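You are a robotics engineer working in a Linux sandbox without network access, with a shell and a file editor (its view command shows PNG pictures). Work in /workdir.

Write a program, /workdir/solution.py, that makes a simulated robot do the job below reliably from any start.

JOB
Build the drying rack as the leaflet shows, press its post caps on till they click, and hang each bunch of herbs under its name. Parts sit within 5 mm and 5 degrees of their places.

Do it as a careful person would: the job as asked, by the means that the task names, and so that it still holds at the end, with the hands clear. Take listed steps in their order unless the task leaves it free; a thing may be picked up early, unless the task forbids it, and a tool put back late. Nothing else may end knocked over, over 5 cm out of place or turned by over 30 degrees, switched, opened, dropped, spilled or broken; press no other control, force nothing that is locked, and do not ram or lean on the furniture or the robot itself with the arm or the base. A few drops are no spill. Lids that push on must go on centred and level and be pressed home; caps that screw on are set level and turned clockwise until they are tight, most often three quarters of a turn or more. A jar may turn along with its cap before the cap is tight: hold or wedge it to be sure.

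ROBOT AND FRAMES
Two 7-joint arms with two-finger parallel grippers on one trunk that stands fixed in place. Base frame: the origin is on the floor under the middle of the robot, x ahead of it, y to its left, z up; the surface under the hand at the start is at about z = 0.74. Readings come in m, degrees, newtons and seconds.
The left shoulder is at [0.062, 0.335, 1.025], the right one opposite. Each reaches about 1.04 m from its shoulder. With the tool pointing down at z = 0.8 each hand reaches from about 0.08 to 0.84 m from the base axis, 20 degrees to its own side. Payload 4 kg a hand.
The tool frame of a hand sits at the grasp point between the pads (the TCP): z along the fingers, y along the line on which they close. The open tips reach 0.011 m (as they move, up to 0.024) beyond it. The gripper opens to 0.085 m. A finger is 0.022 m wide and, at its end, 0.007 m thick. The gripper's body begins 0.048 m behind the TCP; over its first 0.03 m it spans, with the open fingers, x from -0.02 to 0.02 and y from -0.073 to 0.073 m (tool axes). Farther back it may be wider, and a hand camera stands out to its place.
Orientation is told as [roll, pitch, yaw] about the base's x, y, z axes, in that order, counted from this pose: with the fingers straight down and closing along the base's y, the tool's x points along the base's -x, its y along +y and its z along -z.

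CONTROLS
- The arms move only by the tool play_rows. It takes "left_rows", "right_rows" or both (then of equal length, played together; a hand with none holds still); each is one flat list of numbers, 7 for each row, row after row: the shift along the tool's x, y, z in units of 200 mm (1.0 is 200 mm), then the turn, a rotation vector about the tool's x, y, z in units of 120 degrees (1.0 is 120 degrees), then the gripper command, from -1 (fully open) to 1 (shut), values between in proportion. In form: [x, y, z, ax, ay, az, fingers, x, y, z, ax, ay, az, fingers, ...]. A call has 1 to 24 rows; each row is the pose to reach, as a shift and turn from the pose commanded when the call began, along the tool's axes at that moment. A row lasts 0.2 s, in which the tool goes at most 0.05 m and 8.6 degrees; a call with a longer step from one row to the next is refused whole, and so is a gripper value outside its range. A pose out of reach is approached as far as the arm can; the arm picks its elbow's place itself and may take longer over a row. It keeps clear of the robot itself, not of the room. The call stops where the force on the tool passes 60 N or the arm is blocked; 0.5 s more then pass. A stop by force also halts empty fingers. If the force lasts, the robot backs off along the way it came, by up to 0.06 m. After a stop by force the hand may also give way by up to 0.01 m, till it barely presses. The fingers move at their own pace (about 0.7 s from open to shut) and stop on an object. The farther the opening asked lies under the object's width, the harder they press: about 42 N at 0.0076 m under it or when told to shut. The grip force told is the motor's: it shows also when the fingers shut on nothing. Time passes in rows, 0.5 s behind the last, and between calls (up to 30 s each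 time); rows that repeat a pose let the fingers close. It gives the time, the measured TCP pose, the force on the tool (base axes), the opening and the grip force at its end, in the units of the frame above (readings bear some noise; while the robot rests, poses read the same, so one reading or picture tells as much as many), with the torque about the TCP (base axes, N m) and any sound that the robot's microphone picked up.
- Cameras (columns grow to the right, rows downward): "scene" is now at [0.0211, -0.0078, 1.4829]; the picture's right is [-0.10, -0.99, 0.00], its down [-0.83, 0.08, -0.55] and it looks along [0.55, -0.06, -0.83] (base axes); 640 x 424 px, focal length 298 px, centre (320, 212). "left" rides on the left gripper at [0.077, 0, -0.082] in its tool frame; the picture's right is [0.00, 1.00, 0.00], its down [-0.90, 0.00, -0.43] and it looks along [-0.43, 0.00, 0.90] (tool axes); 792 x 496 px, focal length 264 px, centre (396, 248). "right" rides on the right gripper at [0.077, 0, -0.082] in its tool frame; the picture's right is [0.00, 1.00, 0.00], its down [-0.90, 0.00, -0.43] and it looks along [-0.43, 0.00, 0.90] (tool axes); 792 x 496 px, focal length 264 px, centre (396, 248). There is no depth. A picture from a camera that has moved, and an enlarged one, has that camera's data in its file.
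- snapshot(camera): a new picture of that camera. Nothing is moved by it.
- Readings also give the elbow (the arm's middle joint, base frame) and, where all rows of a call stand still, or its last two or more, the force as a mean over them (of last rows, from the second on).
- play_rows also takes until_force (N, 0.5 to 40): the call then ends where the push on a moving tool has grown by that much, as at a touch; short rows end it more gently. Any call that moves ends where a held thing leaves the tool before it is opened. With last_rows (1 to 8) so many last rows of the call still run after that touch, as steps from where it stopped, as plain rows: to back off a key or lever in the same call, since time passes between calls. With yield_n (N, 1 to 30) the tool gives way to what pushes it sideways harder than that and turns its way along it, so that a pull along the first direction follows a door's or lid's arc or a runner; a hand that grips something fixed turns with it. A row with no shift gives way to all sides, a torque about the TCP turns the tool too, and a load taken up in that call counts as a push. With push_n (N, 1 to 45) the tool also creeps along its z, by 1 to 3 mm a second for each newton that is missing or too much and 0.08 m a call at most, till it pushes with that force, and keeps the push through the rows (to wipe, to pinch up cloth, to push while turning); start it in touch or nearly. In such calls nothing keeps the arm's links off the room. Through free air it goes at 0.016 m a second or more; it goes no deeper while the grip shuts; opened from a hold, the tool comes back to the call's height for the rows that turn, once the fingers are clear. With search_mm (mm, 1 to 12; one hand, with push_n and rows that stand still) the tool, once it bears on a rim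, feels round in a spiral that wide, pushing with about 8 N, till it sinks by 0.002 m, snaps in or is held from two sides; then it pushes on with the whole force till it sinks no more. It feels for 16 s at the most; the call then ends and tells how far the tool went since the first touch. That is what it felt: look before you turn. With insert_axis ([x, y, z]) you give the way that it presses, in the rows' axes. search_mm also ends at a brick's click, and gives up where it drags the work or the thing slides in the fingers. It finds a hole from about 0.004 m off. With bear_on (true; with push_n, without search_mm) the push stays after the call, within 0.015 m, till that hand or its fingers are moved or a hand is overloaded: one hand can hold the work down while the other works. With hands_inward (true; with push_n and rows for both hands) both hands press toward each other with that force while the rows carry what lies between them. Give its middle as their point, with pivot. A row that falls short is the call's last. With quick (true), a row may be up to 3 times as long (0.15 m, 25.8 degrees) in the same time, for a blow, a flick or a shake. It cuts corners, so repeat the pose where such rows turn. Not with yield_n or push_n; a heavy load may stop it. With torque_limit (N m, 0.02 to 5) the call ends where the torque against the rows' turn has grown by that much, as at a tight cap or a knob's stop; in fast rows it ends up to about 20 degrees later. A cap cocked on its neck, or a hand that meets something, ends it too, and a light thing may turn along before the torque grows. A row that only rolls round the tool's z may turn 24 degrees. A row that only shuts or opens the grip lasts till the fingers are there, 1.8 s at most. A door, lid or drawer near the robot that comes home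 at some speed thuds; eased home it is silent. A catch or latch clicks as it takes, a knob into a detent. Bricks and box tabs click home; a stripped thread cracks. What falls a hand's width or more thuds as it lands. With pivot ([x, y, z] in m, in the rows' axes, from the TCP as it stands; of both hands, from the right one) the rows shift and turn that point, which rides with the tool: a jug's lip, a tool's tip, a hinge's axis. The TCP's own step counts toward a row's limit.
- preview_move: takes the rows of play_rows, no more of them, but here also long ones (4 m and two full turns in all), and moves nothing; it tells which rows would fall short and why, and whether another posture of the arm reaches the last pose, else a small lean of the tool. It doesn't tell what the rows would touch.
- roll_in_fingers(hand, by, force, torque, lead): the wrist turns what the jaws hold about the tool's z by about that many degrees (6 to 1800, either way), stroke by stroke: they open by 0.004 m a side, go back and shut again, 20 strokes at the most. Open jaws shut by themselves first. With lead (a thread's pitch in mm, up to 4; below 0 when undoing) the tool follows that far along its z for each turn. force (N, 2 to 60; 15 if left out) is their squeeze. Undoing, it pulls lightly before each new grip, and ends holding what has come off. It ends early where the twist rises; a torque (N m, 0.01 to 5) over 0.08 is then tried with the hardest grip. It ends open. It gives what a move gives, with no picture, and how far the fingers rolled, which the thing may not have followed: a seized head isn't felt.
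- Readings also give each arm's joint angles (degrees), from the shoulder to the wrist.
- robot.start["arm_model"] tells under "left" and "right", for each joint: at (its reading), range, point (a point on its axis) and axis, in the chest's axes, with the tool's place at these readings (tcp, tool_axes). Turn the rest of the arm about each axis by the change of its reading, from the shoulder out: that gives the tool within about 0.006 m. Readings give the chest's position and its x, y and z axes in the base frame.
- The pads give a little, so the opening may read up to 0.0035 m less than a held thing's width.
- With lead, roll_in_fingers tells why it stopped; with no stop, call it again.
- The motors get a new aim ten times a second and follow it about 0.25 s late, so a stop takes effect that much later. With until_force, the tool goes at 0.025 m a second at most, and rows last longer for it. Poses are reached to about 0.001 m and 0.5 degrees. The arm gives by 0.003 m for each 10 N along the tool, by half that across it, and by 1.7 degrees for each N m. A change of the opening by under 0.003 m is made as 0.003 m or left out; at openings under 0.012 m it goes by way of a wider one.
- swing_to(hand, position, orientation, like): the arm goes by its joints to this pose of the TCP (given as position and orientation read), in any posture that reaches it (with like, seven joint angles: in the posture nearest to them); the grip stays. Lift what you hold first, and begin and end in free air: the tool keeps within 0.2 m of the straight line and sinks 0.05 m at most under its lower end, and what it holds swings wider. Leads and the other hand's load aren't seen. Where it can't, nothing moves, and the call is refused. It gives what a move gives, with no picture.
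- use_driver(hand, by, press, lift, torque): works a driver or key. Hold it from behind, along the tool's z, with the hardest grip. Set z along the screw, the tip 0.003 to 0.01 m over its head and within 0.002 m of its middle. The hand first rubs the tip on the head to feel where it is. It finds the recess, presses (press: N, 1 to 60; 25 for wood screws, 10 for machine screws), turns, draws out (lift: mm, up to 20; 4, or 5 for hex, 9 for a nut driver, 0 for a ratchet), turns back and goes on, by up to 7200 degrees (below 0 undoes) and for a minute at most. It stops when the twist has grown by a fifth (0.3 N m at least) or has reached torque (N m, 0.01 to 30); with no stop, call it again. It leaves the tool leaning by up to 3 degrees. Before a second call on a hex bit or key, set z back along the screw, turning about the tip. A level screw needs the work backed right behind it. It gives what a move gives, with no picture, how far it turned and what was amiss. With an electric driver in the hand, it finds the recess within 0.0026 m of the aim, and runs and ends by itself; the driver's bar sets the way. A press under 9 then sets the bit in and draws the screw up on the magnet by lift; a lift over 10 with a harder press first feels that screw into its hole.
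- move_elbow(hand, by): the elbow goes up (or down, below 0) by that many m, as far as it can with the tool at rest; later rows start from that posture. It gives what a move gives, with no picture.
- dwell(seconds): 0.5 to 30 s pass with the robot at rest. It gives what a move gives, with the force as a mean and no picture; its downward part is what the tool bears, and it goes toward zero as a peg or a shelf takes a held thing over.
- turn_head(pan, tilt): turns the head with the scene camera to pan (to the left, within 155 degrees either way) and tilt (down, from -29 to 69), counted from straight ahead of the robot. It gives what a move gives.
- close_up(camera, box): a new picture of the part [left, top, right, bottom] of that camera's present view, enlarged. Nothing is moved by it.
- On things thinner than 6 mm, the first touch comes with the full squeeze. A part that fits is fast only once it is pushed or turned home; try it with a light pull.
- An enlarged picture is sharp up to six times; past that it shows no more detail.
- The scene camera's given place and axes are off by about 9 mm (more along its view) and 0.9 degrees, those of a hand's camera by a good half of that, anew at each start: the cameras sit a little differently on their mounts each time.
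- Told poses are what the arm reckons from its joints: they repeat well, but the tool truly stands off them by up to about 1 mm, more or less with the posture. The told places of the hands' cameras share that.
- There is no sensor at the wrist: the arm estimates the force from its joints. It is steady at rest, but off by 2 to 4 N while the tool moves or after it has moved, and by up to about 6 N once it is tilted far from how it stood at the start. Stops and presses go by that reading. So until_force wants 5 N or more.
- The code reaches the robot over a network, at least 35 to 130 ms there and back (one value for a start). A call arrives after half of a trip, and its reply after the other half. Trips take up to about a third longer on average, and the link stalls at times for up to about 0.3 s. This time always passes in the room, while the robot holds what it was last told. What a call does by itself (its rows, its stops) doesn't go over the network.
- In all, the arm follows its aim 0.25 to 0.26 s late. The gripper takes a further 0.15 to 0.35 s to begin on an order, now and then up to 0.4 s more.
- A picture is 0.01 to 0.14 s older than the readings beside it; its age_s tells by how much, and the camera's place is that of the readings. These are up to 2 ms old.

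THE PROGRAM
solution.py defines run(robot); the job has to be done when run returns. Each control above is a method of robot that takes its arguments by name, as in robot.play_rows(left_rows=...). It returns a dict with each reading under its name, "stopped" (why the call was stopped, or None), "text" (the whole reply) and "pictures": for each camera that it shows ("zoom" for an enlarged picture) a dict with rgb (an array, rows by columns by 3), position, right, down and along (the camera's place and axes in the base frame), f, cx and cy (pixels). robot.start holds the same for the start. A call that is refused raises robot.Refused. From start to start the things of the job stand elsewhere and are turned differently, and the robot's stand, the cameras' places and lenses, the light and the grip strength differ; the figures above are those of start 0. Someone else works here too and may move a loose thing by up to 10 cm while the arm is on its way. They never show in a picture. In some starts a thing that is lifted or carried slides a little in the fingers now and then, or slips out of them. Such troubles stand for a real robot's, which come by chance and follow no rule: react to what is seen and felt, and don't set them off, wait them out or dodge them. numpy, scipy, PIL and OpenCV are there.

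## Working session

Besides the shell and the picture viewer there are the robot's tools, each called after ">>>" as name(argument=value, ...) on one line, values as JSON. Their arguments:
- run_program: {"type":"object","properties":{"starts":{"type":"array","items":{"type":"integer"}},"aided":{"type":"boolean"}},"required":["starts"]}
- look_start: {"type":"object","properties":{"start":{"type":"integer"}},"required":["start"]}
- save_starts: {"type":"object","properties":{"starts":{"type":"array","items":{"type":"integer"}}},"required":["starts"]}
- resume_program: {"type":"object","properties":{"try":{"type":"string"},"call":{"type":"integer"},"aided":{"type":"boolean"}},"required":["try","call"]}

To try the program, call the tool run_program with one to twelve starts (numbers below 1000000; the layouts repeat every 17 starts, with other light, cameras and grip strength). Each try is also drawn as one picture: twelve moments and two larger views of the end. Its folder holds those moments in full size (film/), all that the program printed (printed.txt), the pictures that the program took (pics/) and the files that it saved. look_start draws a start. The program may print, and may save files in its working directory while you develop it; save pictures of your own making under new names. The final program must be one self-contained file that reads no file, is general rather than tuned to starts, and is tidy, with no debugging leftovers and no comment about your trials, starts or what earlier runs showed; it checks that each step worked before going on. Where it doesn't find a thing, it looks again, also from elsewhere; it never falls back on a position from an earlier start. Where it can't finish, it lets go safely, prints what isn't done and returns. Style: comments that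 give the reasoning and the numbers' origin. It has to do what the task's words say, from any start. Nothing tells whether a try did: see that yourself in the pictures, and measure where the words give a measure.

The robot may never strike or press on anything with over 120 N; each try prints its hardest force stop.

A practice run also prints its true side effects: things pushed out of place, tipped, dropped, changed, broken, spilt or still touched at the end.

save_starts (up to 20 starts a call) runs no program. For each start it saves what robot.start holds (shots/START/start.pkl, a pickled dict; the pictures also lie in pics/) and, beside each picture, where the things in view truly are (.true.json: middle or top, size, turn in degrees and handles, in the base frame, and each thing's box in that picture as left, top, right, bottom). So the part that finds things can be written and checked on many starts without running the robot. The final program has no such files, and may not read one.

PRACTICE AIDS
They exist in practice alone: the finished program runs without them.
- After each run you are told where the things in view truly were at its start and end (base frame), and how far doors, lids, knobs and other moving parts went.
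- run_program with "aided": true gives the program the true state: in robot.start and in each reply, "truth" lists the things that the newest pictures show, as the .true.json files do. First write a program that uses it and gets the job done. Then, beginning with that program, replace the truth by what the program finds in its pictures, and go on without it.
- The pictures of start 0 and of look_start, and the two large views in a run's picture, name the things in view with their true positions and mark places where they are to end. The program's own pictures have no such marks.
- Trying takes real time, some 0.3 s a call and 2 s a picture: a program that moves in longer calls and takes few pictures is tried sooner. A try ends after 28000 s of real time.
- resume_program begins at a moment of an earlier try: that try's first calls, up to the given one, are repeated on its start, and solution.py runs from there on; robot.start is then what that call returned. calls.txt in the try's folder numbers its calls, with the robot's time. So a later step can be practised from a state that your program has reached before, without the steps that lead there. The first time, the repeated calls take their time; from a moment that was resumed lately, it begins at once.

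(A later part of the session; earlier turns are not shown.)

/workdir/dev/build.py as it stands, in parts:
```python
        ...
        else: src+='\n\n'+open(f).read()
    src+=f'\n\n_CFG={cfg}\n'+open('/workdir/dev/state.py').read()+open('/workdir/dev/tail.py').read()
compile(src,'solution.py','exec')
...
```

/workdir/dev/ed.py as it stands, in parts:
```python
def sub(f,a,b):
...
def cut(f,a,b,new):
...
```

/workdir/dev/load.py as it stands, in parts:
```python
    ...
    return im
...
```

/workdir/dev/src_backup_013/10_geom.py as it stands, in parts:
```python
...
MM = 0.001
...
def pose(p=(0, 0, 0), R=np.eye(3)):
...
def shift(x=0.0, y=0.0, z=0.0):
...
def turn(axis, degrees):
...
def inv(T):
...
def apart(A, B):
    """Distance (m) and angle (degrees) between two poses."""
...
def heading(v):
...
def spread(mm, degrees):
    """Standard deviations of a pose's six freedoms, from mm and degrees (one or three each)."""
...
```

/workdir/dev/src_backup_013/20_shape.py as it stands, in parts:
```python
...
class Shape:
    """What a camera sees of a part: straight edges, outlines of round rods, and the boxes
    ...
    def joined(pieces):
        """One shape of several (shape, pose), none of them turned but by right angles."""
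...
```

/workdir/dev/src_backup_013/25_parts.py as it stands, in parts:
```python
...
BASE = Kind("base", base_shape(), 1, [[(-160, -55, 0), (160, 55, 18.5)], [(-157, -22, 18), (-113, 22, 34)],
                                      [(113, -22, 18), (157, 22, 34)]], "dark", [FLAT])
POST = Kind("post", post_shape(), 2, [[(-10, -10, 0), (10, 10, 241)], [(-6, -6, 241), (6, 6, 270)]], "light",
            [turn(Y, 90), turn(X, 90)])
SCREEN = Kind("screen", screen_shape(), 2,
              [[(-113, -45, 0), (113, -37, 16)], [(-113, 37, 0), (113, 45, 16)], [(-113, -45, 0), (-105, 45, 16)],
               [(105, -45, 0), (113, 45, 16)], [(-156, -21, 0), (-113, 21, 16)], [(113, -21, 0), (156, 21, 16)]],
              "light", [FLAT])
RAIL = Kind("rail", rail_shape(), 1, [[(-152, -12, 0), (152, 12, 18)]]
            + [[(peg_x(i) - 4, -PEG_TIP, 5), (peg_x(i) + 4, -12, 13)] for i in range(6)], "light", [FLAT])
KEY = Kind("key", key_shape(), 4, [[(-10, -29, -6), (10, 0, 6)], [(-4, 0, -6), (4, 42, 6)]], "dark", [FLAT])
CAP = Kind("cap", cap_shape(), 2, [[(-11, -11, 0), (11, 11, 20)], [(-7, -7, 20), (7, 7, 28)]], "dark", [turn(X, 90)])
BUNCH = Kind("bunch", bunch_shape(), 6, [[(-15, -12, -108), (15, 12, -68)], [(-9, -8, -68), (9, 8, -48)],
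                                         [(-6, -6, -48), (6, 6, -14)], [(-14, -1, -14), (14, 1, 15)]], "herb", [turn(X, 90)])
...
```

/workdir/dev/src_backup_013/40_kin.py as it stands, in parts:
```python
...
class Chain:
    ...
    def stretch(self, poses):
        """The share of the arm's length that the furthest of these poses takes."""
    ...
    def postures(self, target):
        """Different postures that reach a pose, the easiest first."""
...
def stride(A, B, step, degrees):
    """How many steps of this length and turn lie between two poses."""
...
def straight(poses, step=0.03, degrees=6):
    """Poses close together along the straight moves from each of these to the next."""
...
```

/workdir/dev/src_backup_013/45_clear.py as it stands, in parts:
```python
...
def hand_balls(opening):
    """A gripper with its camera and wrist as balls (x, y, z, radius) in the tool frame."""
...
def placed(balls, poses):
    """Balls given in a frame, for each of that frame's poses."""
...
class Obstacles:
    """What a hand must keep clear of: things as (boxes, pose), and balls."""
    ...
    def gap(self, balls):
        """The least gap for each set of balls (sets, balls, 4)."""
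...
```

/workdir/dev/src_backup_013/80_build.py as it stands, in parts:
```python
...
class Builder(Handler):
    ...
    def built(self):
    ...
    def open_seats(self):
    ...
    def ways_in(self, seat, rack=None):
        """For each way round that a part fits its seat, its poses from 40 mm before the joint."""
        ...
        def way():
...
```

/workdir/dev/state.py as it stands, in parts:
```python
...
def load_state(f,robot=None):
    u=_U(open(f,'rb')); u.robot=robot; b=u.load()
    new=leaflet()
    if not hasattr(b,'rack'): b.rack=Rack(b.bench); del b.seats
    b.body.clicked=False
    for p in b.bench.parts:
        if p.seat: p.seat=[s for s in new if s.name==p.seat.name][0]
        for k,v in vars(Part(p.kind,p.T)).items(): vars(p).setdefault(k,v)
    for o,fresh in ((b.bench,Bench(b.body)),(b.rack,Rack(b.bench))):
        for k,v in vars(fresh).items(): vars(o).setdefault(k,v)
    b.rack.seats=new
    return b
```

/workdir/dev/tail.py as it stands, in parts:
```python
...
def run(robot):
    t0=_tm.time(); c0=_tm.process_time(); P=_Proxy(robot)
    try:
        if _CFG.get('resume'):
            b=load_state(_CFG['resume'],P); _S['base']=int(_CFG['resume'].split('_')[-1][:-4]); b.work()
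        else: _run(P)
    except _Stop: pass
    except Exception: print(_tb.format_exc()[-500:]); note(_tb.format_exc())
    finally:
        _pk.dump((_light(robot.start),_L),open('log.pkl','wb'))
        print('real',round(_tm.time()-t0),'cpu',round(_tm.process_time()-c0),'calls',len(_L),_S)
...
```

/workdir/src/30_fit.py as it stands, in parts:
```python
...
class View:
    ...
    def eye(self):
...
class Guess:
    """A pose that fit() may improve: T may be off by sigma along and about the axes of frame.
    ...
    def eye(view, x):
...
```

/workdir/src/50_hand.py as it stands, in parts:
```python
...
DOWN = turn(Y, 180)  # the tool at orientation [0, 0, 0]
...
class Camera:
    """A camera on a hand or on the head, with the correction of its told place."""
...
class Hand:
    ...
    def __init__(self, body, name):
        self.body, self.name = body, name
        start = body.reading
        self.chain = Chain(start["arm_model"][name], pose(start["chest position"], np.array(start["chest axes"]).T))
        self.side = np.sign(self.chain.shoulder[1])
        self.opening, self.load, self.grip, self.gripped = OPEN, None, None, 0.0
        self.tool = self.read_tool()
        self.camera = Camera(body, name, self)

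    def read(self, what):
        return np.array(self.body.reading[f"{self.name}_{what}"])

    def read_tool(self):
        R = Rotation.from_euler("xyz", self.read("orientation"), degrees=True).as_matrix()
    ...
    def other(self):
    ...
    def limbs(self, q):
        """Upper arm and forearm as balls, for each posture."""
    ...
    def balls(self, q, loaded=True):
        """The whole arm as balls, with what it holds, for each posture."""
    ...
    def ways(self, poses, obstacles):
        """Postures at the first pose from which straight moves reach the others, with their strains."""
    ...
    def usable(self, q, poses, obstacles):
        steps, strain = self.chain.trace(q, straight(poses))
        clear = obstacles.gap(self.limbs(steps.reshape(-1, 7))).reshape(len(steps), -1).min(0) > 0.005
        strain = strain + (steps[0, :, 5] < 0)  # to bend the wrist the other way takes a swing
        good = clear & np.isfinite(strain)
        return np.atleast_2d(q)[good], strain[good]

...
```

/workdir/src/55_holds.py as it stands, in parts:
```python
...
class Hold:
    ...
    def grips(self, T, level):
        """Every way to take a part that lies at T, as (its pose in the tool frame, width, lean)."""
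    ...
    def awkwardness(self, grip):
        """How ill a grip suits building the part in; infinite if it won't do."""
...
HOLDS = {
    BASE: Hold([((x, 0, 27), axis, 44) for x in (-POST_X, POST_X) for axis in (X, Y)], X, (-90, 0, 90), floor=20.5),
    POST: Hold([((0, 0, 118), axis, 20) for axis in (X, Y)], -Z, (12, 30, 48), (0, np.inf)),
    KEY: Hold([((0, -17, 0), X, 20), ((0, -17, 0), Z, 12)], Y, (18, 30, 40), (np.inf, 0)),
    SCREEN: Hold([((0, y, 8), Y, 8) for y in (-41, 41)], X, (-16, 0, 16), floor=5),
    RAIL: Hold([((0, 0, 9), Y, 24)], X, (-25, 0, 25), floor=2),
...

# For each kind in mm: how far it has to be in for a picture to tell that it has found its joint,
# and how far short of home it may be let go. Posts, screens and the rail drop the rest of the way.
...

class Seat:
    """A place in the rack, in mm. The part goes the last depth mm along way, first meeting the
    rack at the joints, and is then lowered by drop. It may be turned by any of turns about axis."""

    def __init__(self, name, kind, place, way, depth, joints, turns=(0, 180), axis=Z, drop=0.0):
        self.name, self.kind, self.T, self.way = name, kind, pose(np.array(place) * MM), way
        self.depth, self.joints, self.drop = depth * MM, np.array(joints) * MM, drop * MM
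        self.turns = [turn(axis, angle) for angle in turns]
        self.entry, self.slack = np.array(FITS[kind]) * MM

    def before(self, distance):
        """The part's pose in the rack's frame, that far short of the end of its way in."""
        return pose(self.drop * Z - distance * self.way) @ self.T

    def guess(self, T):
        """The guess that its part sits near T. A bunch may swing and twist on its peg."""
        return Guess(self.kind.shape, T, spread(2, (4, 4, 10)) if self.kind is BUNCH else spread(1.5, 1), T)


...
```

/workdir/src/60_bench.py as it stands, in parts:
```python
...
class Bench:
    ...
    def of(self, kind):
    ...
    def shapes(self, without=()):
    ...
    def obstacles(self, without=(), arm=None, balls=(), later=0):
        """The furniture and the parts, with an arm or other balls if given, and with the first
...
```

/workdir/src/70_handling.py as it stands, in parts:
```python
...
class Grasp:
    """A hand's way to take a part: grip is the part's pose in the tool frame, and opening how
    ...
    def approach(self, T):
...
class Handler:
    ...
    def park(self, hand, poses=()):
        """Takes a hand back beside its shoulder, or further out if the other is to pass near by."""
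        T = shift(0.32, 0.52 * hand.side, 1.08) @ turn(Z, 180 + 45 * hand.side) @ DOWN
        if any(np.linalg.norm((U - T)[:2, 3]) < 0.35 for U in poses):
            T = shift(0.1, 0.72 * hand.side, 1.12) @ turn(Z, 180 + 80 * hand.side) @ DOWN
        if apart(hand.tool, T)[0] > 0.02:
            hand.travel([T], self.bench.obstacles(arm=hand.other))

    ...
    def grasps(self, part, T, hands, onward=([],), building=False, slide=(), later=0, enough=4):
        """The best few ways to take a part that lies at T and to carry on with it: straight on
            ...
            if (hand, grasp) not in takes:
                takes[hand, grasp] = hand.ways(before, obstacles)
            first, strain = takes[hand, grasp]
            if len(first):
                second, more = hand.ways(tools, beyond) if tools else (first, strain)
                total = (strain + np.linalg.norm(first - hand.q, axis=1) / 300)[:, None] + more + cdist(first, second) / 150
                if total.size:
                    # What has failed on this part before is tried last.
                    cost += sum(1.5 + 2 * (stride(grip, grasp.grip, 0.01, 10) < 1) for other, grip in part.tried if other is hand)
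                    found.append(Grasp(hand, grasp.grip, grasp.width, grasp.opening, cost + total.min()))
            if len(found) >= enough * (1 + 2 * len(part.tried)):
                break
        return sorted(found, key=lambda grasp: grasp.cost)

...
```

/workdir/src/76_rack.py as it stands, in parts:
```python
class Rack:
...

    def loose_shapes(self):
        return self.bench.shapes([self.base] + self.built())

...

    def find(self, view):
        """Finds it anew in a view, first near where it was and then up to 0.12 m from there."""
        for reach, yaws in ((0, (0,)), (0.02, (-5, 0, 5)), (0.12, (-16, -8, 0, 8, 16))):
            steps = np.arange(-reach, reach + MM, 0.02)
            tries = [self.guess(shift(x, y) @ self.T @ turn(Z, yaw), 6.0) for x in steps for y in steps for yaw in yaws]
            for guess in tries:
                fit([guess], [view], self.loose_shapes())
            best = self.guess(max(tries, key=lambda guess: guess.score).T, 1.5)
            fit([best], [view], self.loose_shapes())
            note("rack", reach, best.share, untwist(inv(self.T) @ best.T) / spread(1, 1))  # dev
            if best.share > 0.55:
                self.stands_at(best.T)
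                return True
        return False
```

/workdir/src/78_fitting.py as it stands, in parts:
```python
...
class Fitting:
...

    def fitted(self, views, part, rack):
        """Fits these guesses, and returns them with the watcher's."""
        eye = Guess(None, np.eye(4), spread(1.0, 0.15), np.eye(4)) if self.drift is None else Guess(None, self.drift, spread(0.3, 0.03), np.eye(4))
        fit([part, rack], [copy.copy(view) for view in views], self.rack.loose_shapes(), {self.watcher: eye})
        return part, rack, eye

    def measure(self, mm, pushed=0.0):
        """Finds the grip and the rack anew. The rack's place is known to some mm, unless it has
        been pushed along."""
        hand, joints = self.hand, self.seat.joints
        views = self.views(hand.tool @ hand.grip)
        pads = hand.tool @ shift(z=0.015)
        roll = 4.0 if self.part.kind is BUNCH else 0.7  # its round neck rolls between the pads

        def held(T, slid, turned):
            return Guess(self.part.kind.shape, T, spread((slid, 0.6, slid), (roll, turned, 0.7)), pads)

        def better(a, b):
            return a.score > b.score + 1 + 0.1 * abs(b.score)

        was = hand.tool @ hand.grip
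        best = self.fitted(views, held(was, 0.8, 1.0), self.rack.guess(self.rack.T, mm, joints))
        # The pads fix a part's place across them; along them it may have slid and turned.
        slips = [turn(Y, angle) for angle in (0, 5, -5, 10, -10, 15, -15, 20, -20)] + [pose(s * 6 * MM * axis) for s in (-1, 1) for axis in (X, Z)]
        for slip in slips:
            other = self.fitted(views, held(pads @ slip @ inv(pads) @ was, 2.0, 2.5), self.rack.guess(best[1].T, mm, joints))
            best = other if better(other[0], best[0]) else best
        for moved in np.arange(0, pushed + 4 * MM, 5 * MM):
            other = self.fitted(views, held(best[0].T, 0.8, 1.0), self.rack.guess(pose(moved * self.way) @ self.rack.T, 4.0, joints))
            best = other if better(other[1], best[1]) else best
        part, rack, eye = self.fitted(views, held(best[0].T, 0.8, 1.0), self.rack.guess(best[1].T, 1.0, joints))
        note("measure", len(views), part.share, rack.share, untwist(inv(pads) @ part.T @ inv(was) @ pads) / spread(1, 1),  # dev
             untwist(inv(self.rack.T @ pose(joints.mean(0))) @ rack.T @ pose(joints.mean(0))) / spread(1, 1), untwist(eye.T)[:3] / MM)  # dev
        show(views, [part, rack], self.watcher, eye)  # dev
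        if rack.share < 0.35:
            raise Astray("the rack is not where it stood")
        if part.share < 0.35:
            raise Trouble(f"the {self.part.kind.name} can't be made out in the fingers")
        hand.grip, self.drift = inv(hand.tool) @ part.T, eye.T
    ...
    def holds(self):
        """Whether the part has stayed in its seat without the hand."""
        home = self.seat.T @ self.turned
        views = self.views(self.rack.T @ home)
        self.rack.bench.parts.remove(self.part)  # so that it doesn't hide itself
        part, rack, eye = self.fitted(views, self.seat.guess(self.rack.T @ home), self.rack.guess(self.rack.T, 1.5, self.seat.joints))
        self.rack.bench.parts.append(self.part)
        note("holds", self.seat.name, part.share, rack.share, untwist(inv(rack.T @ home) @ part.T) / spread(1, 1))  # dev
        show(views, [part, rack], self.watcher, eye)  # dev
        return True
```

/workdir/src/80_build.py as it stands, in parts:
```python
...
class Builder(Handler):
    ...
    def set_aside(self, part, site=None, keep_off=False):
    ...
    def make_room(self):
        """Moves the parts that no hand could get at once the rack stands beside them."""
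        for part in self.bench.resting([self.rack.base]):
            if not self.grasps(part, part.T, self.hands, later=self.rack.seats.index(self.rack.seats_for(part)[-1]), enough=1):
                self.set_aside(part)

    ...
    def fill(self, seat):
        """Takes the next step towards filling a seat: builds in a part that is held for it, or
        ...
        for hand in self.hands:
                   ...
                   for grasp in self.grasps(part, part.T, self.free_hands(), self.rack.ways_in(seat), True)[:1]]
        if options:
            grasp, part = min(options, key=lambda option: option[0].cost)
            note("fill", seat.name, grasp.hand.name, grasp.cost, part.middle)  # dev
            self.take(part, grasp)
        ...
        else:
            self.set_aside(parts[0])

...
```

View /tmp/m.png

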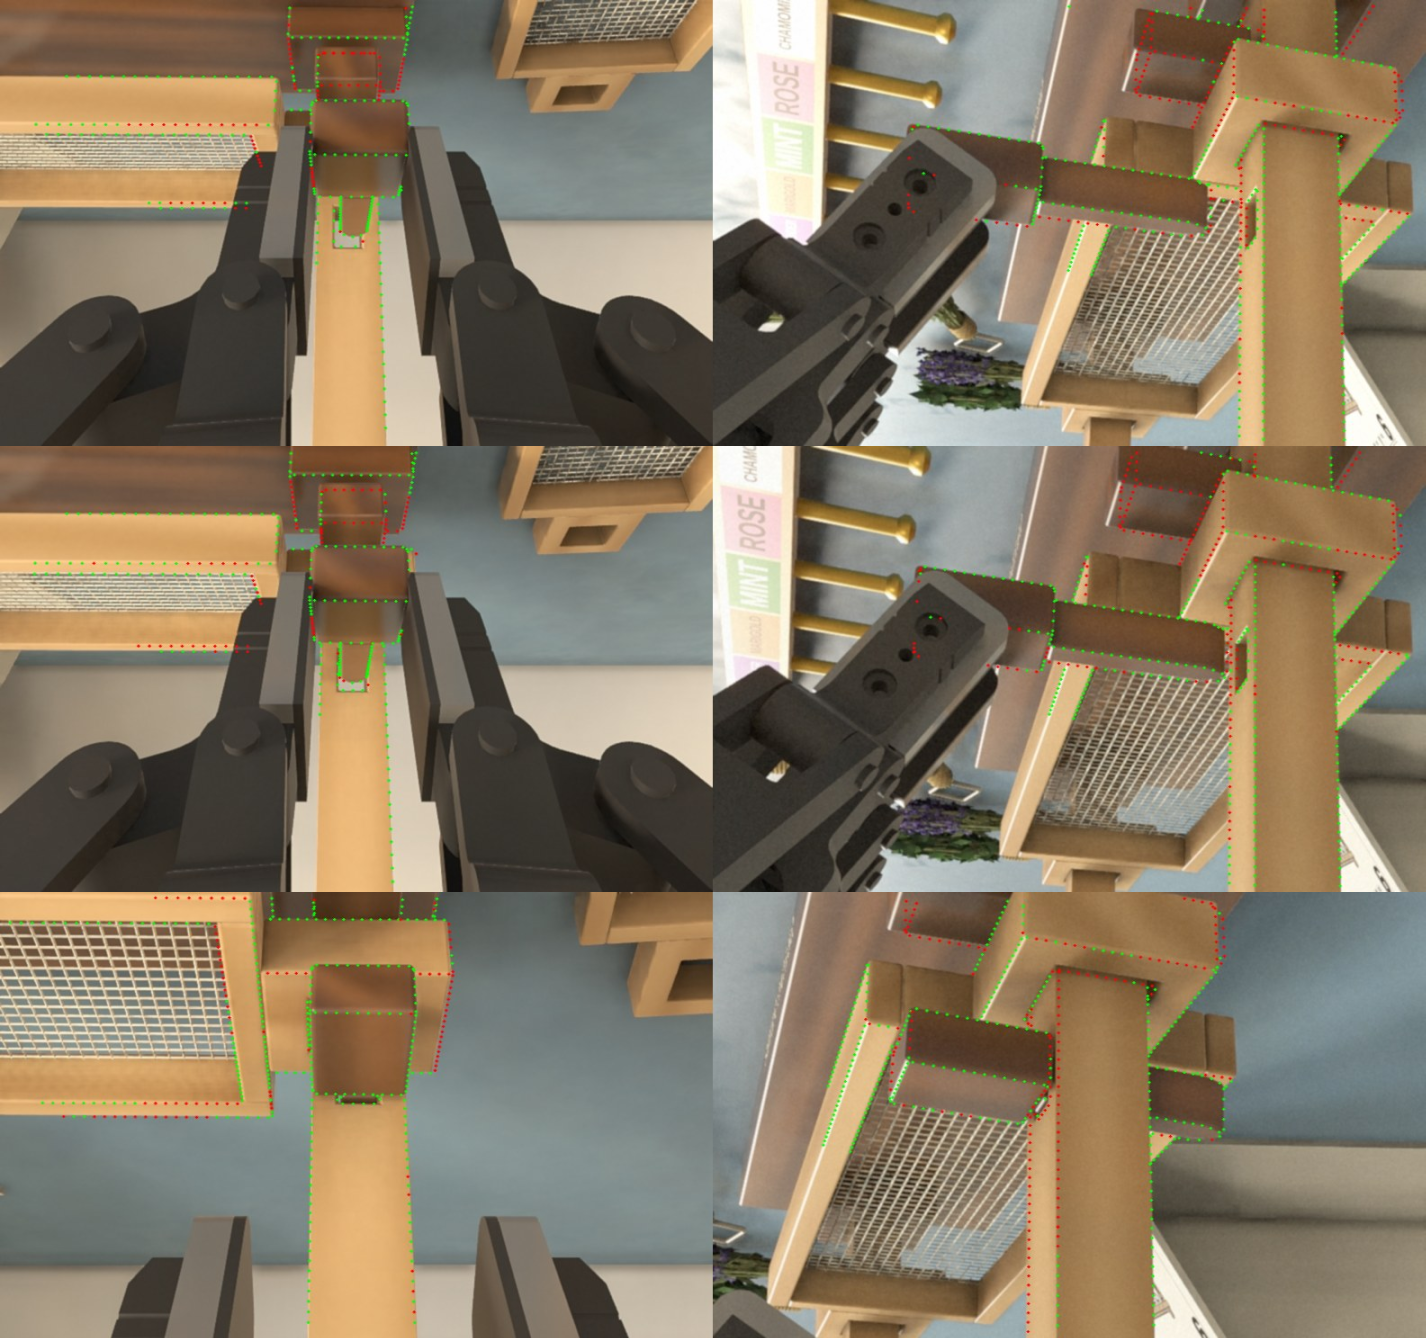

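```bash
cd /workdir; cat > dev/t_w.py <<'E'
exec(open('/workdir/dev/replay.py').read())
b=load_state('runs/014_start0/state_245.pkl')
seat=b.rack.open_seats()[0]; part=[p for p in b.bench.of(KEY) if not p.seat][0]; part.tried=[]
print(part.T, b.hands[1].q)
for h in b.hands:
    gs=b.grasps(part,part.T,[h],b.rack.ways_in(seat),True); print(h.name,[round(g.cost,2) for g in gs])
    for grip,w,lean in HOLDS[KEY].grips(part.T,b.bench.level):
        if np.isfinite(HOLDS[KEY].awkwardness(grip)):
            g=Grasp(h,grip,w,w+.012,0); a=g.approach(part.T)
            q,s=h.ways(a,b.bench.obstacles([part])); print(' ',lean,a[1][:3,3],a[1][:3,2],h.chain.stretch(a),s[:3],q[:1])
            if len(q): print('   gap',b.bench.obstacles(arm=h.other).gap(h.balls(q)))
            for ch in b.rack.ways_in(seat):
                t=[U@inv(grip) for U in ch]; print('     ',b.bench.obstacles([part]).gap(placed(hand_balls(w+.006),straight(t,.01))).min(),h.ways(t,b.bench.obstacles([part]))[1][:2])
E
python3 dev/t_w.py
```

```text
[[-0.62  0.78  0.    0.39]
 [-0.78 -0.62 -0.   -0.48]
 [-0.   -0.    1.    0.75]
 [ 0.    0.    0.    1.  ]] [-40.1  14.9  59.4  82.  -12.6  90.4  18.7]
left [np.float64(4.44), np.float64(6.02)]
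  -37.5 [ 0.36 -0.46  0.77] [ 0.48 -0.38 -0.79] 0.944411418892428 [2.49 3.49 3.67] [[ 69.28  65.38 -27.66  54.07  68.13  50.1  102.53]]
   gap [-0.01 -0.01 -0.01 -0.01]
      0.01329089343175654 [0.75 1.76]
      -0.052000000000000005 []
  -30.0 [ 0.36 -0.46  0.77] [ 0.39 -0.31 -0.87] 0.9846712411111692 [4.11 5.11 4.24] [[ 69.46  68.98 -27.89  38.91  52.93  58.11 120.97]]
   gap [0.02 0.02 0.02 0.02 0.02]
      0.011360711563480055 [1.74 0.74]
      -0.052000000000000005 []
  -22.5 [ 0.37 -0.46  0.77] [ 0.3  -0.24 -0.92] 1.0292463527213616 [] []
      0.0009017486585872828 [1.8 0.8]
      -0.052000000000000005 []
right []
  -37.5 [ 0.36 -0.46  0.77] [ 0.48 -0.38 -0.79] 0.2062720748735588 [] []
      0.01329089343175654 [1.14 1.16]
      -0.052000000000000005 []
  -30.0 [ 0.36 -0.46  0.77] [ 0.39 -0.31 -0.87] 0.24948623403498263 [] []
      0.011360711563480055 [0.25 1.28]
      -0.052000000000000005 []
  -22.5 [ 0.37 -0.46  0.77] [ 0.3  -0.24 -0.92] 0.30046518399965966 [] []
      0.0009017486585872828 [1.09 0.09]
      -0.052000000000000005 []
```

```bash
cd /workdir/dev; python3 - <<'E'
from ed import sub, cut
sub('50_hand.py','''        self.camera = Camera(body, name, self)
''','''        self.camera = Camera(body, name, self)
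        # Its parking places beside the shoulder, near and far, and the room that it takes at the far one.
        self.parks = [shift(x, y * self.side, z) @ turn(Z, 180 + yaw * self.side) @ DOWN
                      for x, y, z, yaw in ((0.32, 0.52, 1.08, 45), (0.1, 0.72, 1.12, 80))]
        self.parked = Obstacles([], self.balls(self.chain.postures(self.parks[1])[0])[0])
''')
sub('50_hand.py','''        strain = strain + (steps[0, :, 5] < 0)''','''        clear &= self.other.parked.gap(self.balls(steps[0], False)) > 0.025
        strain = strain + (steps[0, :, 5] < 0)''')
cut('70_handling.py','        T = shift(0.32, 0.52','        if apart(hand.tool, T)','''        T = hand.parks[any(np.linalg.norm((U - hand.parks[0])[:2, 3]) < 0.35 for U in poses)]
''')
sub('70_handling.py','stride(grip, grasp.grip, 0.01, 10) < 1) for other','stride(grip, grasp.grip, 0.01, 5) < 1) for other')
sub('80_build.py','''        if options:
            grasp, part = min(options, key=lambda option: option[0].cost)
''','''        grasp, part = min(options, key=lambda option: option[0].cost, default=(None, parts[0]))
        if grasp and len(part.tried) < 3:
''')
sub('80_build.py','self.set_aside(parts[0])','self.set_aside(part)')
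cut('76_rack.py','    def guess(','    def find(','''    def guess(self, T, mm, kinds=(BASE, POST, SCREEN, RAIL), about=None):
        """The guess that it stands level within some mm of T, going by the edges of these kinds
        of parts. With points given in about, only the edges within 70 mm of them count."""
        pieces = [(p.kind.shape, p.seat.T if p.seat else np.eye(4)) for p in [self.base] + self.built() if p.kind in kinds]
        T = pose(T[:3, 3]) @ turn(Z, heading(T[:, 0]))
        sigma = spread((mm, mm, 0.8), (0.15, 0.15, mm / 3))
        if about is None:
            return Guess(Shape.joined(pieces), T, sigma, T)
        return Guess(Shape.joined(pieces), T, sigma, T @ pose(about.mean(0)), lambda points: cdist(points, about).min(1) < 0.07)

''')
cut('76_rack.py','    def loose_shapes','    def guess(','''    def shapes_besides(self, kinds=(BASE, POST, SCREEN, RAIL)):
        """All that may hide these kinds of its parts."""
        return self.bench.shapes([p for p in [self.base] + self.built() if p.kind in kinds])

''')
s=open('/workdir/src/76_rack.py').read().replace('self.loose_shapes()','self.shapes_besides()'); open('/workdir/src/76_rack.py','w').write(s)
s=open('/workdir/src/78_fitting.py').read()
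s=s.replace('self.rack.loose_shapes()','self.rack.shapes_besides(self.seat.hosts)')
s=s.replace('self.rack.guess(self.rack.T, mm, joints)','self.joint(self.rack.T, mm)').replace('self.rack.guess(best[1].T, mm, joints)','self.joint(best[1].T, mm)')
s=s.replace('self.rack.guess(pose(moved * self.way) @ self.rack.T, 4.0, joints)','self.joint(pose(moved * self.way) @ self.rack.T, 4.0)')
s=s.replace('self.rack.guess(best[1].T, 1.0, joints)','self.joint(best[1].T, 1.0)').replace('self.rack.guess(self.rack.T, 1.5, self.seat.joints)','self.joint(self.rack.T, 1.5)')
s=s.replace('''    def fitted(self''','''    def joint(self, T, mm):
        """The guess for the rack. Its parts have play, so only those at the joint count."""
        return self.rack.guess(T, mm, self.seat.hosts, self.seat.joints)

    def fitted(self''')
s=s.replace("hand, joints = self.hand, self.seat.joints","hand = self.hand\n        joints = self.seat.joints  # dev")
open('/workdir/src/78_fitting.py','w').write(s)
cut('55_holds.py','# For each kind in mm','class Seat','''# For each kind: the parts that it meets; how far in (mm) it has to be for a picture to tell that it
# has found its joint; and how far short of home it may be let go, since some drop the rest of the way.
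FITS = {POST: ((BASE,), 8, 3), KEY: ((BASE, POST), 7, 1.2), SCREEN: ((POST,), 42, 4),
        RAIL: ((POST,), 10, 3), CAP: ((POST, RAIL), 4, 1.5), BUNCH: ((RAIL,), 8, 2)}


''')
sub('55_holds.py','self.entry, self.slack = np.array(FITS[kind]) * MM','self.hosts, self.entry, self.slack = FITS[kind][0], FITS[kind][1] * MM, FITS[kind][2] * MM')
s=open('/workdir/dev/state.py').read()
s=s.replace("    b.rack.seats=new\n","""    b.rack.seats=new
    for h in b.hands:
        if not hasattr(h,'parks'):
            h.parks=[shift(x,y*h.side,z)@turn(Z,180+yaw*h.side)@DOWN for x,y,z,yaw in ((0.32,0.52,1.08,45),(0.1,0.72,1.12,80))]
            h.parked=Obstacles([],np.concatenate([h.limbs(h.chain.postures(h.parks[1])[0])],axis=1)[0])
""")
open('/workdir/dev/state.py','w').write(s)
s=open('/workdir/dev/tail.py').read()
s=s.replace("print(_tb.format_exc()[-500:])","print(_tb.format_exc()[-150:])")
open('/workdir/dev/tail.py','w').write(s)
E
cd ..; python3 dev/build.py dev resume=runs/014_start0/state_243.pkl
```

```text
2379 lines
```

>>> resume_program(try="014_start0", call=243)

```text
start 0: the program ran to its end; ended at 743 s after 223 calls; force stops 0; side effects: rack key2 is still touched; picture: runs/015_start0/film.png
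truly, at the start (base frame, m): rack base middle [0.608, -0.067, 0.757], turned -91.0 degrees; rack post middle [0.352, -0.06, 0.75], turned 87.0 degrees; drying screen middle [0.541, 0.175, 0.748], turned 5.0 degrees; wooden key middle [0.467, -0.579, 0.746], turned 83.0 degrees; wooden key middle [0.609, -0.456, 0.746], turned -162.0 degrees; rack post middle [0.412, -0.048, 0.75], turned 91.0 degrees; drying screen middle [0.652, 0.336, 0.748], turned 2.0 degrees; wooden key middle [0.394, -0.484, 0.746], turned -128.0 degrees; wooden key middle [0.472, -0.478, 0.746], turned 12.0 degrees; lavender bunch middle [0.569, -0.331, 0.752], turned -89.0 degrees; marigold bunch middle [0.441, -0.266, 0.752], turned -86.0 degrees; mint bunch middle [0.568, -0.383, 0.752], turned -92.0 degrees; rose bunch middle [0.385, -0.387, 0.752], turned -83.0 degrees; chamomile bunch middle [0.585, -0.272, 0.752], turned -96.0 degrees; cornflower bunch middle [0.416, -0.327, 0.752], turned -86.0 degrees; peg rail middle [0.485, -0.069, 0.749], turned -96.0 degrees
truly, at the end (base frame, m): rack base middle [0.637, -0.065, 0.757], turned -97.0 degrees; rack post middle [0.621, -0.199, 0.879], turned 83.0 degrees; drying screen middle [0.541, 0.175, 0.748], turned 5.0 degrees; wooden key middle [0.539, 0.056, 0.746], turned -85.0 degrees; wooden key middle [0.645, 0.07, 0.796], turned -96.0 degrees; rack post middle [0.653, 0.069, 0.879], turned 83.0 degrees; drying screen middle [0.637, -0.065, 0.81], turned -97.0 degrees; wooden key middle [0.467, -0.193, 0.84], turned -98.0 degrees; wooden key middle [0.616, -0.199, 0.796], turned -97.0 degrees; lavender bunch middle [0.569, -0.331, 0.752], turned -89.0 degrees; marigold bunch middle [0.441, -0.266, 0.752], turned -86.0 degrees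; mint bunch middle [0.568, -0.383, 0.752], turned -92.0 degrees; rose bunch middle [0.385, -0.387, 0.752], turned -83.0 degrees; chamomile bunch middle [0.526, -0.24, 0.752], turned -157.0 degrees; cornflower bunch middle [0.416, -0.327, 0.752], turned -86.0 degrees; peg rail middle [0.488, -0.057, 0.749], turned 84.0 degrees
le(f"the {self.name} arm cannot swing ({refusal})") from refusal
<run_path>.Trouble: the left arm cannot swing (it found no way there; nothing moved)

real 513 cpu 73 calls 223 {'t': 742.8, 'pics': 92, 'base': 243}
```

```bash
cd /workdir; grep -v ' rows ' runs/015_start0/notes.txt | cut -c1-170 | head -70; cd runs/015_start0; python3 ../../dev/mont.py /tmp/m.png 2 0.6 1 $(ls pics/*.png | head -1) ../014_start0/pics/$(ls ../014_start0/pics | grep png | tail -1)
```

```text
[243 0s] CHECKPOINT 6
[243 0s] fill the upper right key left 6.02 [ 0.39 -0.48  0.75]
[250 451s] confirm key 0.94 [-0.01 -0.65 -0.6  -0.03  0.    0.09]
[253 457s] took key 20.1 41.8 [ 0.8 -2.4 -1.3]
[254 457s] confirm key 0.9 [ 0.5   1.56 -0.34 -0.13 -0.02  0.65]
[255 459s] CHECKPOINT 6
[259 470s] watch 24 [-0.88  0.48 -0.02]
[261 470s] measure 2 0.89 0.73 [ 0.42 -0.27 -0.28  1.2   0.05 -0.85] [-5.45  1.02 -0.51 -0.05 -0.   -6.12] [-0.85 -0.37 -0.04]
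[267 477s] measure 2 0.85 0.83 [-0.2   0.06  0.44  0.43 -0.1  -0.14] [-2.1   0.66 -0.42  0.12 -0.05 -1.47] [-0.71 -0.45  0.09]
[267 477s] aim 12.0 [ 1.05  2.51 -0.52]
[273 482s] measure 2 0.83 0.93 [ 0.16  0.01 -0.11 -0.3   0.03  0.19] [-0.3  -0.06 -0.06 -0.02  0.    0.07] [-0.58 -0.46  0.25]
[273 482s] aim 4.0 [ 0.62  0.28 -0.54]
[278 490s] REPLY stopped in row 9 (left hand): the force on the tool changed by as much as was asked; the commanded pose now lies on the row's line, as far along as the t
[279 491s] pushed 33.5 34.08 [-1.  -0.1  0.5]
[281 491s] measure 2 0.83 0.69 [-0.1   0.04  0.08 -0.83  2.5  -0.32] [ 0.45  4.47 -1.49 -0.35  0.17  0.02] [-0.5  -0.29  0.35]
[281 491s] reach 35.0 38.99 [38.47 -6.29 -1.  ]
[282 494s] pushed 33.5 33.19 [-1.5  0.  -2.3]
[284 494s] measure 2 0.83 0.96 [ 0.03  0.2  -0.   -0.02 -2.05  0.39] [ 0.14 -2.23  0.15  0.3  -0.11  0.07] [-0.51 -0.36  0.57]
[284 494s] reach 35.0 31.28 [30.83 -5.3  -1.17]
[285 500s] REPLY stopped in row 20 (left hand): the force on the tool changed by as much as was asked; the commanded pose now lies on the row's line, as far along as the 
[286 502s] pushed -1.5 -0.75 [-1.6 -0.9  2.6]
[288 502s] measure 2 0.84 0.7 [ 0.06 -0.36 -0.19 -0.28 -0.01 -0.26] [ 0.78  2.2  -0.22 -0.28  0.21  0.05] [-0.3  -0.49  0.56]
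[288 502s] reach 0.0 2.01 [ 1.9  -0.78 -1.7 ]
[289 505s] REPLY stopped in row 3 (left hand): the force on the tool changed by as much as was asked; the commanded pose now lies on the row's line, as far along as the t
[289 505s] pushed -1.5 0.89 [-1.4 -0.2  1. ]
[291 505s] measure 2 0.77 0.67 [ 0.05 -0.04 -0.02 -0.2  -0.07  0.12] [ 0.26  0.15  0.83  0.06 -0.05 -0.05] [-0.28 -0.38  0.58]
[291 505s] reach 0.0 1.45 [ 1.35 -0.77 -1.07]
[294 510s] measure 2 0.82 0.91 [ 0.29  0.02 -0.5   0.66 -2.16 -0.22] [-1.31 -2.35 -0.52  0.33 -0.2   0.15] [-0.21 -0.37  0.77]
[300 516s] measure 2 0.88 0.92 [-0.1  -0.1   0.1  -0.6   0.05  1.14] [ 0.12 -0.    0.07 -0.01 -0.01 -0.03] [-0.27 -0.49  0.91]
[300 516s] aim 12.0 [-0.53 -0.08 -0.62]
[305 524s] pushed 33.5 33.57 [-1.2 -1.5 -2.9]
[307 524s] measure 2 0.82 0.95 [ 0.25  0.17  0.02  0.56 -0.27 -0.08] [-0.01  0.01 -0.01  0.01  0.01  0.04] [-0.28 -0.51  1.1 ]
[307 524s] reach 35.0 33.86 [33.52 -4.78 -0.93]
[308 531s] pushed -1.5 -1.1 [-4.7 -0.2  1.1]
[310 531s] measure 2 0.76 0.76 [-0.17 -0.    0.05 -0.75  0.11 -0.51] [-0.09  2.22  0.17 -0.43  0.23 -0.08] [-0.18 -0.46  1.09]
[310 531s] reach 0.0 1.41 [ 1.31 -0.73 -1.51]
[311 534s] pushed -1.5 0.22 [-9.2  2.8  3.5]
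[313 534s] measure 2 0.75 0.49 [ 0.06  0.    0.02  0.08 -0.07 -0.07] [ 0.8   1.31  0.28  0.2  -0.01  0.24] [-0.21 -0.41  1.08]
[313 534s] reach 0.0 1.76 [ 1.67 -0.72 -1.18]
[316 539s] measure 2 0.79 0.89 [ 0.12 -0.13 -0.23 -0.26 -1.75  0.99] [-0.67 -3.29  1.02  0.22 -0.22 -0.08] [-0.23 -0.43  1.26]
[322 545s] measure 2 0.85 0.93 [ 0.18 -0.02 -0.19  0.44 -0.04 -0.34] [-0.16 -0.08 -0.01 -0.01 -0.04 -0.03] [-0.14 -0.4   1.4 ]
[322 545s] aim 12.0 [ 0.13 -0.1  -0.61]
[327 553s] pushed 33.5 33.59 [-2.2 -3.1 -2.6]
[329 553s] measure 2 0.83 0.98 [-0.1   0.17  0.09  0.71 -0.08  0.01] [ 0.55 -0.18 -0.02  0.01  0.02 -0.03] [-0.15 -0.53  1.54]
[329 553s] reach 35.0 33.77 [33.42 -4.81  0.09]
[330 560s] pushed -1.5 -1.65 [ 0.  -1.6 -4. ]
[332 560s] measure 2 0.79 0.81 [ 0.2  -0.18 -0.32 -1.05  0.15 -0.74] [-0.25  2.48  0.81 -0.41  0.22 -0.03] [-0.25 -0.33  1.49]
[332 560s] reach 0.0 1.39 [ 1.22 -1.28  0.06]
[333 563s] pushed -1.5 -0.89 [-3.1  0.9 -2.2]
[335 563s] measure 2 0.79 0.66 [-0.22  0.14  0.29 -0.16 -0.06  0.11] [ 0.76  2.51 -0.    0.05  0.01  0.17] [-0.25 -0.31  1.42]
[335 563s] reach 0.0 1.41 [ 1.26 -1.16  0.19]
[338 568s] measure 2 0.82 0.92 [-0.12 -0.13 -0.04 -0.09  0.3   0.97] [-0.26 -2.78 -1.08  0.39 -0.21  0.2 ] [-0.09 -0.63  1.53]
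[344 573s] measure 2 0.82 0.92 [ 0.06 -0.03 -0.03 -0.26 -0.08  0.18] [ 0.17 -0.    0.12  0.    0.03 -0.05] [-0.14 -0.66  1.69]
[344 573s] aim 12.0 [ 0.33  0.3  -0.71]
[349 582s] pushed 33.5 32.61 [ 0.  -1.5 -2.1]
[351 582s] measure 2 0.84 0.97 [ 0.06  0.07  0.24  0.47 -0.19 -0.14] [-0.14  0.03  0.06  0.04  0.03  0.03] [-0.15 -0.62  1.87]
[351 582s] reach 35.0 32.69 [32.38 -4.49  0.06]
[352 588s] pushed -1.5 -0.98 [ 0.2  1.1 -1.6]
[354 588s] measure 2 0.79 0.92 [ 0.14 -0.04 -0.31 -0.13  0.13 -1.17] [ 0.56  1.7   0.82 -0.57  0.18 -0.09] [-0.22 -0.48  1.81]
[354 588s] reach 0.0 1.22 [ 1.12 -0.81  0.16]
[355 592s] pushed -1.5 0.18 [-2.7  0.3 -0.3]
[357 592s] measure 2 0.79 0.71 [-0.14  0.04  0.19  0.03  0.   -0.2 ] [-0.07  1.04 -0.14  0.13 -0.    0.03] [-0.15 -0.53  1.71]
[357 592s] reach 0.0 1.36 [ 1.23 -1.04  0.32]
[358 596s] TROUBLE the upper right key won't go home
[358 596s] CHECKPOINT 6
[361 605s] watch 27 [-0.95  0.11 -0.29]
[363 605s] measure 2 0.75 0.89 [ 0.12  0.4   0.05  0.52 -0.28  0.84] [-0.57 -2.72 -0.2   0.29 -0.18  0.28] [ 0.14 -0.19  1.01]
[369 612s] measure 2 0.74 0.87 [-0.13 -0.41 -0.43 -0.29  0.63  0.23] [ 0.19 -0.12 -0.25  0.07 -0.01 -0.05] [ 0.2  -0.4   1.03]
[369 612s] aim 12.0 [ 0.42 -0.58 -1.05]
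[375 618s] measure 2 0.77 0.86 [-0.42 -0.05  0.46 -0.22  0.06  0.25] [-0.2  -0.13  0.12 -0.    0.01 -0.06] [ 0.32 -0.69  1.05]
```

View /workdir/runs/015_start0/film.png

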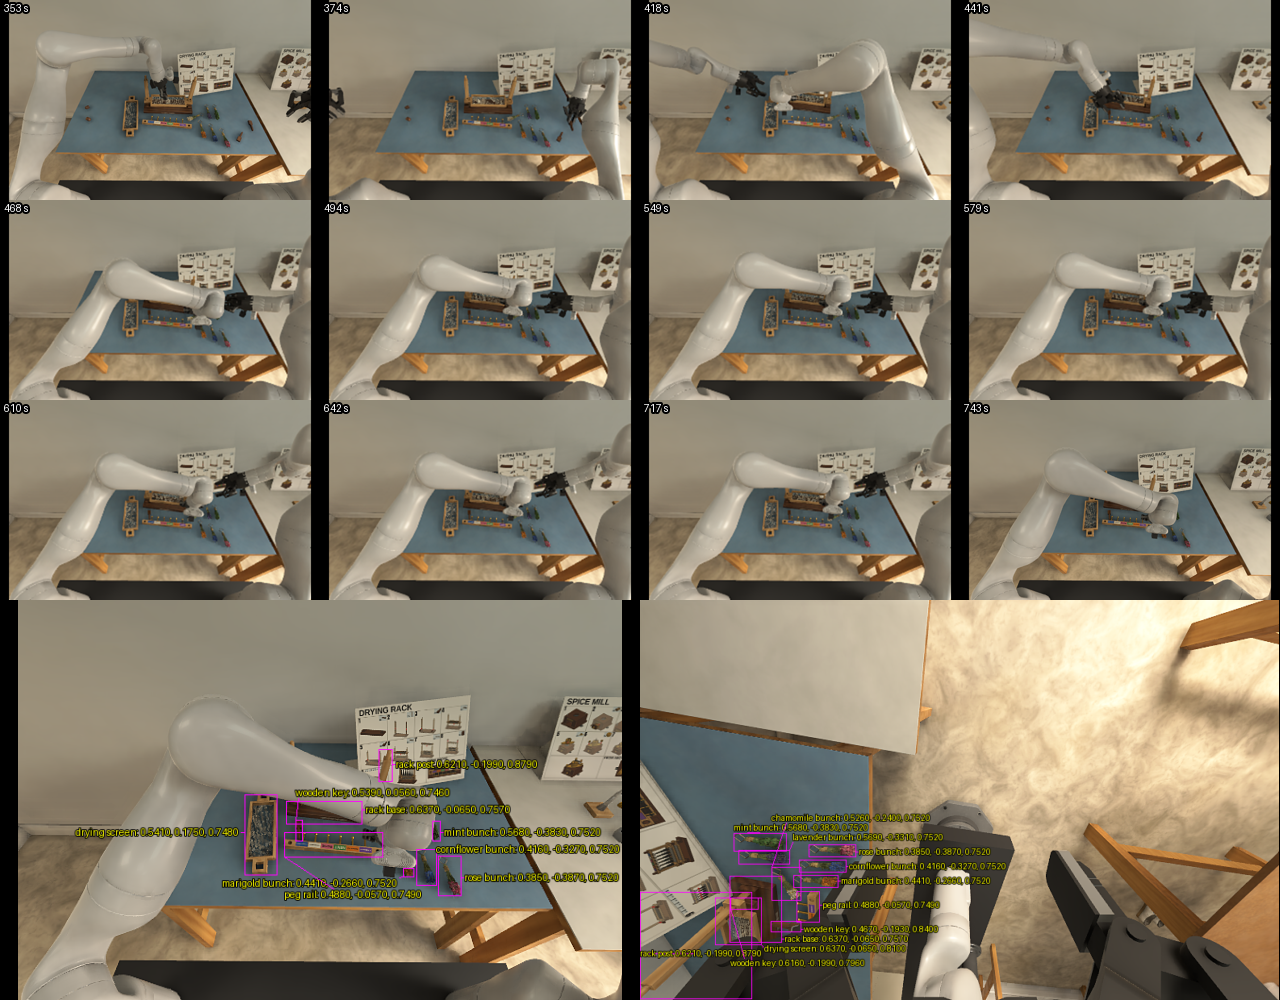

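```bash
cd /workdir; cut -c1-220 runs/015_start0/notes.txt | grep -v measure | tail -42 | head -22; cd runs/015_start0;  python3 ../../dev/mont.py /tmp/m.png 1 0.9 1 fit_0313.jpg fit_0357.jpg
```

```text
           ~~~~~~~~~~~~~~~~~~^^^^^^
           ~~~~~~~~~~~~^^
Refused: it found no way there; nothing moved

The above exception was the direct cause of the following exception:

Traceback (most recent call last):
  File "solution.py", line 2358, in run
    b=load_state(_CFG['resume'],P); _S['base']=int(_CFG['resume'].split('_')[-1][:-4]); b.work()
                                                                                        ~~~~~~^^
  File "solution.py", line 2284, in work
    self.advance()
    ~~~~~~~~~~~~^^
  File "solution.py", line 2274, in advance
    self.fill(self.rack.open_seats()[0])
    ~~~~~~~~~^^^^^^^^^^^^^^^^^^^^^^^^^^^
  File "solution.py", line 2245, in fill
    return self.set_aside(hand.load)
```

View /tmp/m.png

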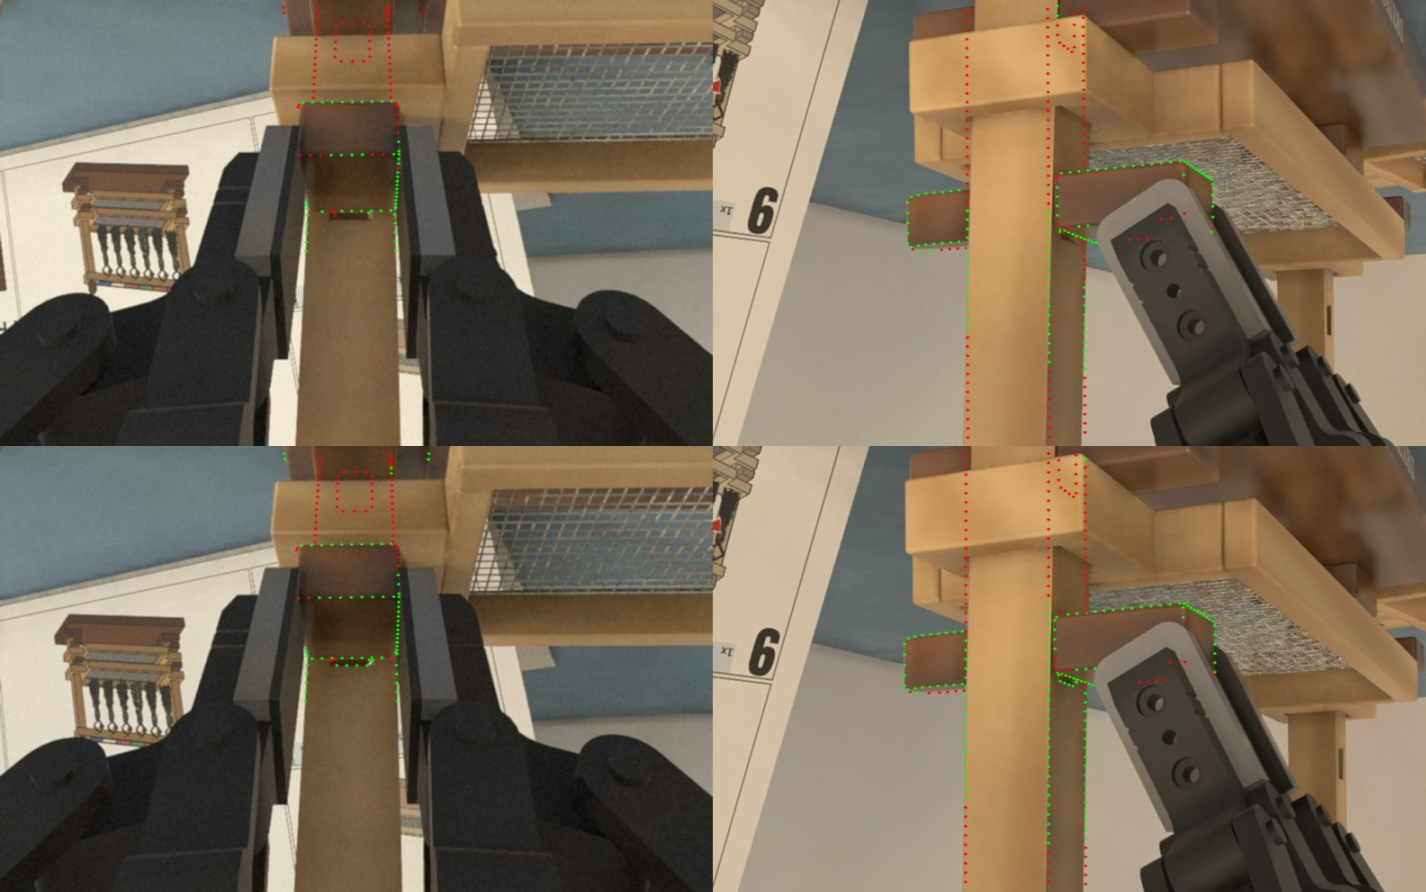

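```bash
cd /workdir; grep -E 'swing|REFUSED|aside|rows ' runs/015_start0/notes.txt | cut -c1-230 | head -20; python3 - <<'E'
import pickle
s,L=pickle.load(open('/workdir/runs/015_start0/log.pkl','rb'))
for n,kw,r in L[-4:]:
    print(n,{k:v for k,v in kw.items() if 'rows' not in k}, {k:v for k,v in r.items() if k in('left_position','left_orientation','left_joint angles','right_position','refused')})
E
```

```text
[243 0s] rows right 3 to [-39.71  14.69  59.71  82.39 -12.65  90.07  18.58] strain 0.21 0.03
[245 437s] rows left 3 to [ 66.84  70.99 -39.48  38.66  64.55  61.69 118.38] strain 4.34 4.24
[255 459s] rows right 2 to [ 0.02  0.97 37.49 99.48 -0.6  79.75 -7.42] strain 0.08 0.02
[256 462s] rows left 2 to [ 48.51  53.79 -29.45  71.23  61.52  60.17  83.79] strain 0.72 0.72
[257 464s] rows right 2 to [-18.77  41.98  28.8  116.37 -77.48  87.04 -22.04] strain 0.15 0.11
[358 596s] rows right 2 to [-0.96  0.99 36.48 99.45 -0.59 79.75 -7.45] strain 0.08 0.02
[359 600s] rows left 2 to [ 41.16  52.37 -34.17  74.6   60.33  56.26  94.91] strain 0.6 0.59
[360 602s] rows right 2 to [ -8.72  37.85  27.64  92.5  -61.56  84.65 -46.93] strain 0.11 0.06
[463 736s] aside key 24 [ 0.42 -0.49  0.75]
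[463 736s] rows right 2 to [-45.42  13.05  50.83  82.24 -10.08  89.44  15.62] strain 0.15 0.03
[464 741s] swing left 3 [ 39.3  54.5 -34.1  69.5  58.9  55.3  98. ] to [ 68.28  76.31  27.01  20.05 145.12 -60.36  11.55] 5.31
[466 743s] REFUSED it found no way there; nothing moved
[466 743s] TROUBLE the left arm cannot swing (it found no way there; nothing moved)
  File "solution.py", line 1247, in swing
    self.body.call("swing_to", hand=self.name, position=T[:3, 3].tolist(), orientation=angles.tolist(), like=q.tolist())
    return self.set_aside(hand.load)
  File "solution.py", line 2091, in set_aside
    self.lay_aside(part, self.rack.ways_in(seats[0], site), self.rack.seats.index(seats[-1]), keep_off)
  File "solution.py", line 1760, in lay_aside
    self.swing(q)
play_rows {} {'left_position': [0.531, -0.187, 0.8626], 'left_orientation': [-2.5, -26.2, -6.8], 'left_joint angles': [39.3, 54.5, -34.1, 69.5, 58.9, 55.3, 98.0], 'right_position': [0.5644, -0.3223, 0.9654]}
play_rows {} {'left_position': [0.531, -0.1871, 0.8625], 'left_orientation': [-2.5, -26.2, -6.8], 'left_joint angles': [39.3, 54.5, -34.1, 69.5, 58.9, 55.3, 98.0], 'right_position': [0.1003, -0.7206, 1.1208]}
swing_to {'hand': 'left', 'position': [0.4305526478072007, -0.18715156865434174, 0.8630044577896359], 'orientation': [-2.4844698030306964, -26.216964492233842, -6.826831417336598], 'like': [46.007750776486986, 48.550891894797275, -32.92107367513953, 82.30070245664488, 60.47959727627601, 54.00584673228689, 83.68612645486772]} {'left_position': [0.4303, -0.1872, 0.8634], 'left_orientation': [-2.5, -26.2, -6.8], 'left_joint angles': [46.3, 48.4, -32.5, 82.3, 60.1, 53.9, 83.8], 'right_position': [0.1007, -0.7206, 1.1205]}
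swing_to {'hand': 'left', 'position': [0.5346569570285636, -0.4842251569295277, 0.9682265864826303], 'orientation': [-51.26504608388331, -49.33311892178041, -4.42091663329065], 'like': [57.14460067287593, 62.42805769909073, -2.9534670508336127, 51.17645849727328, 102.80082436847715, -3.1781446384858114, 47.61686939060803]} {'refused': 'it found no way there; nothing moved'}
```

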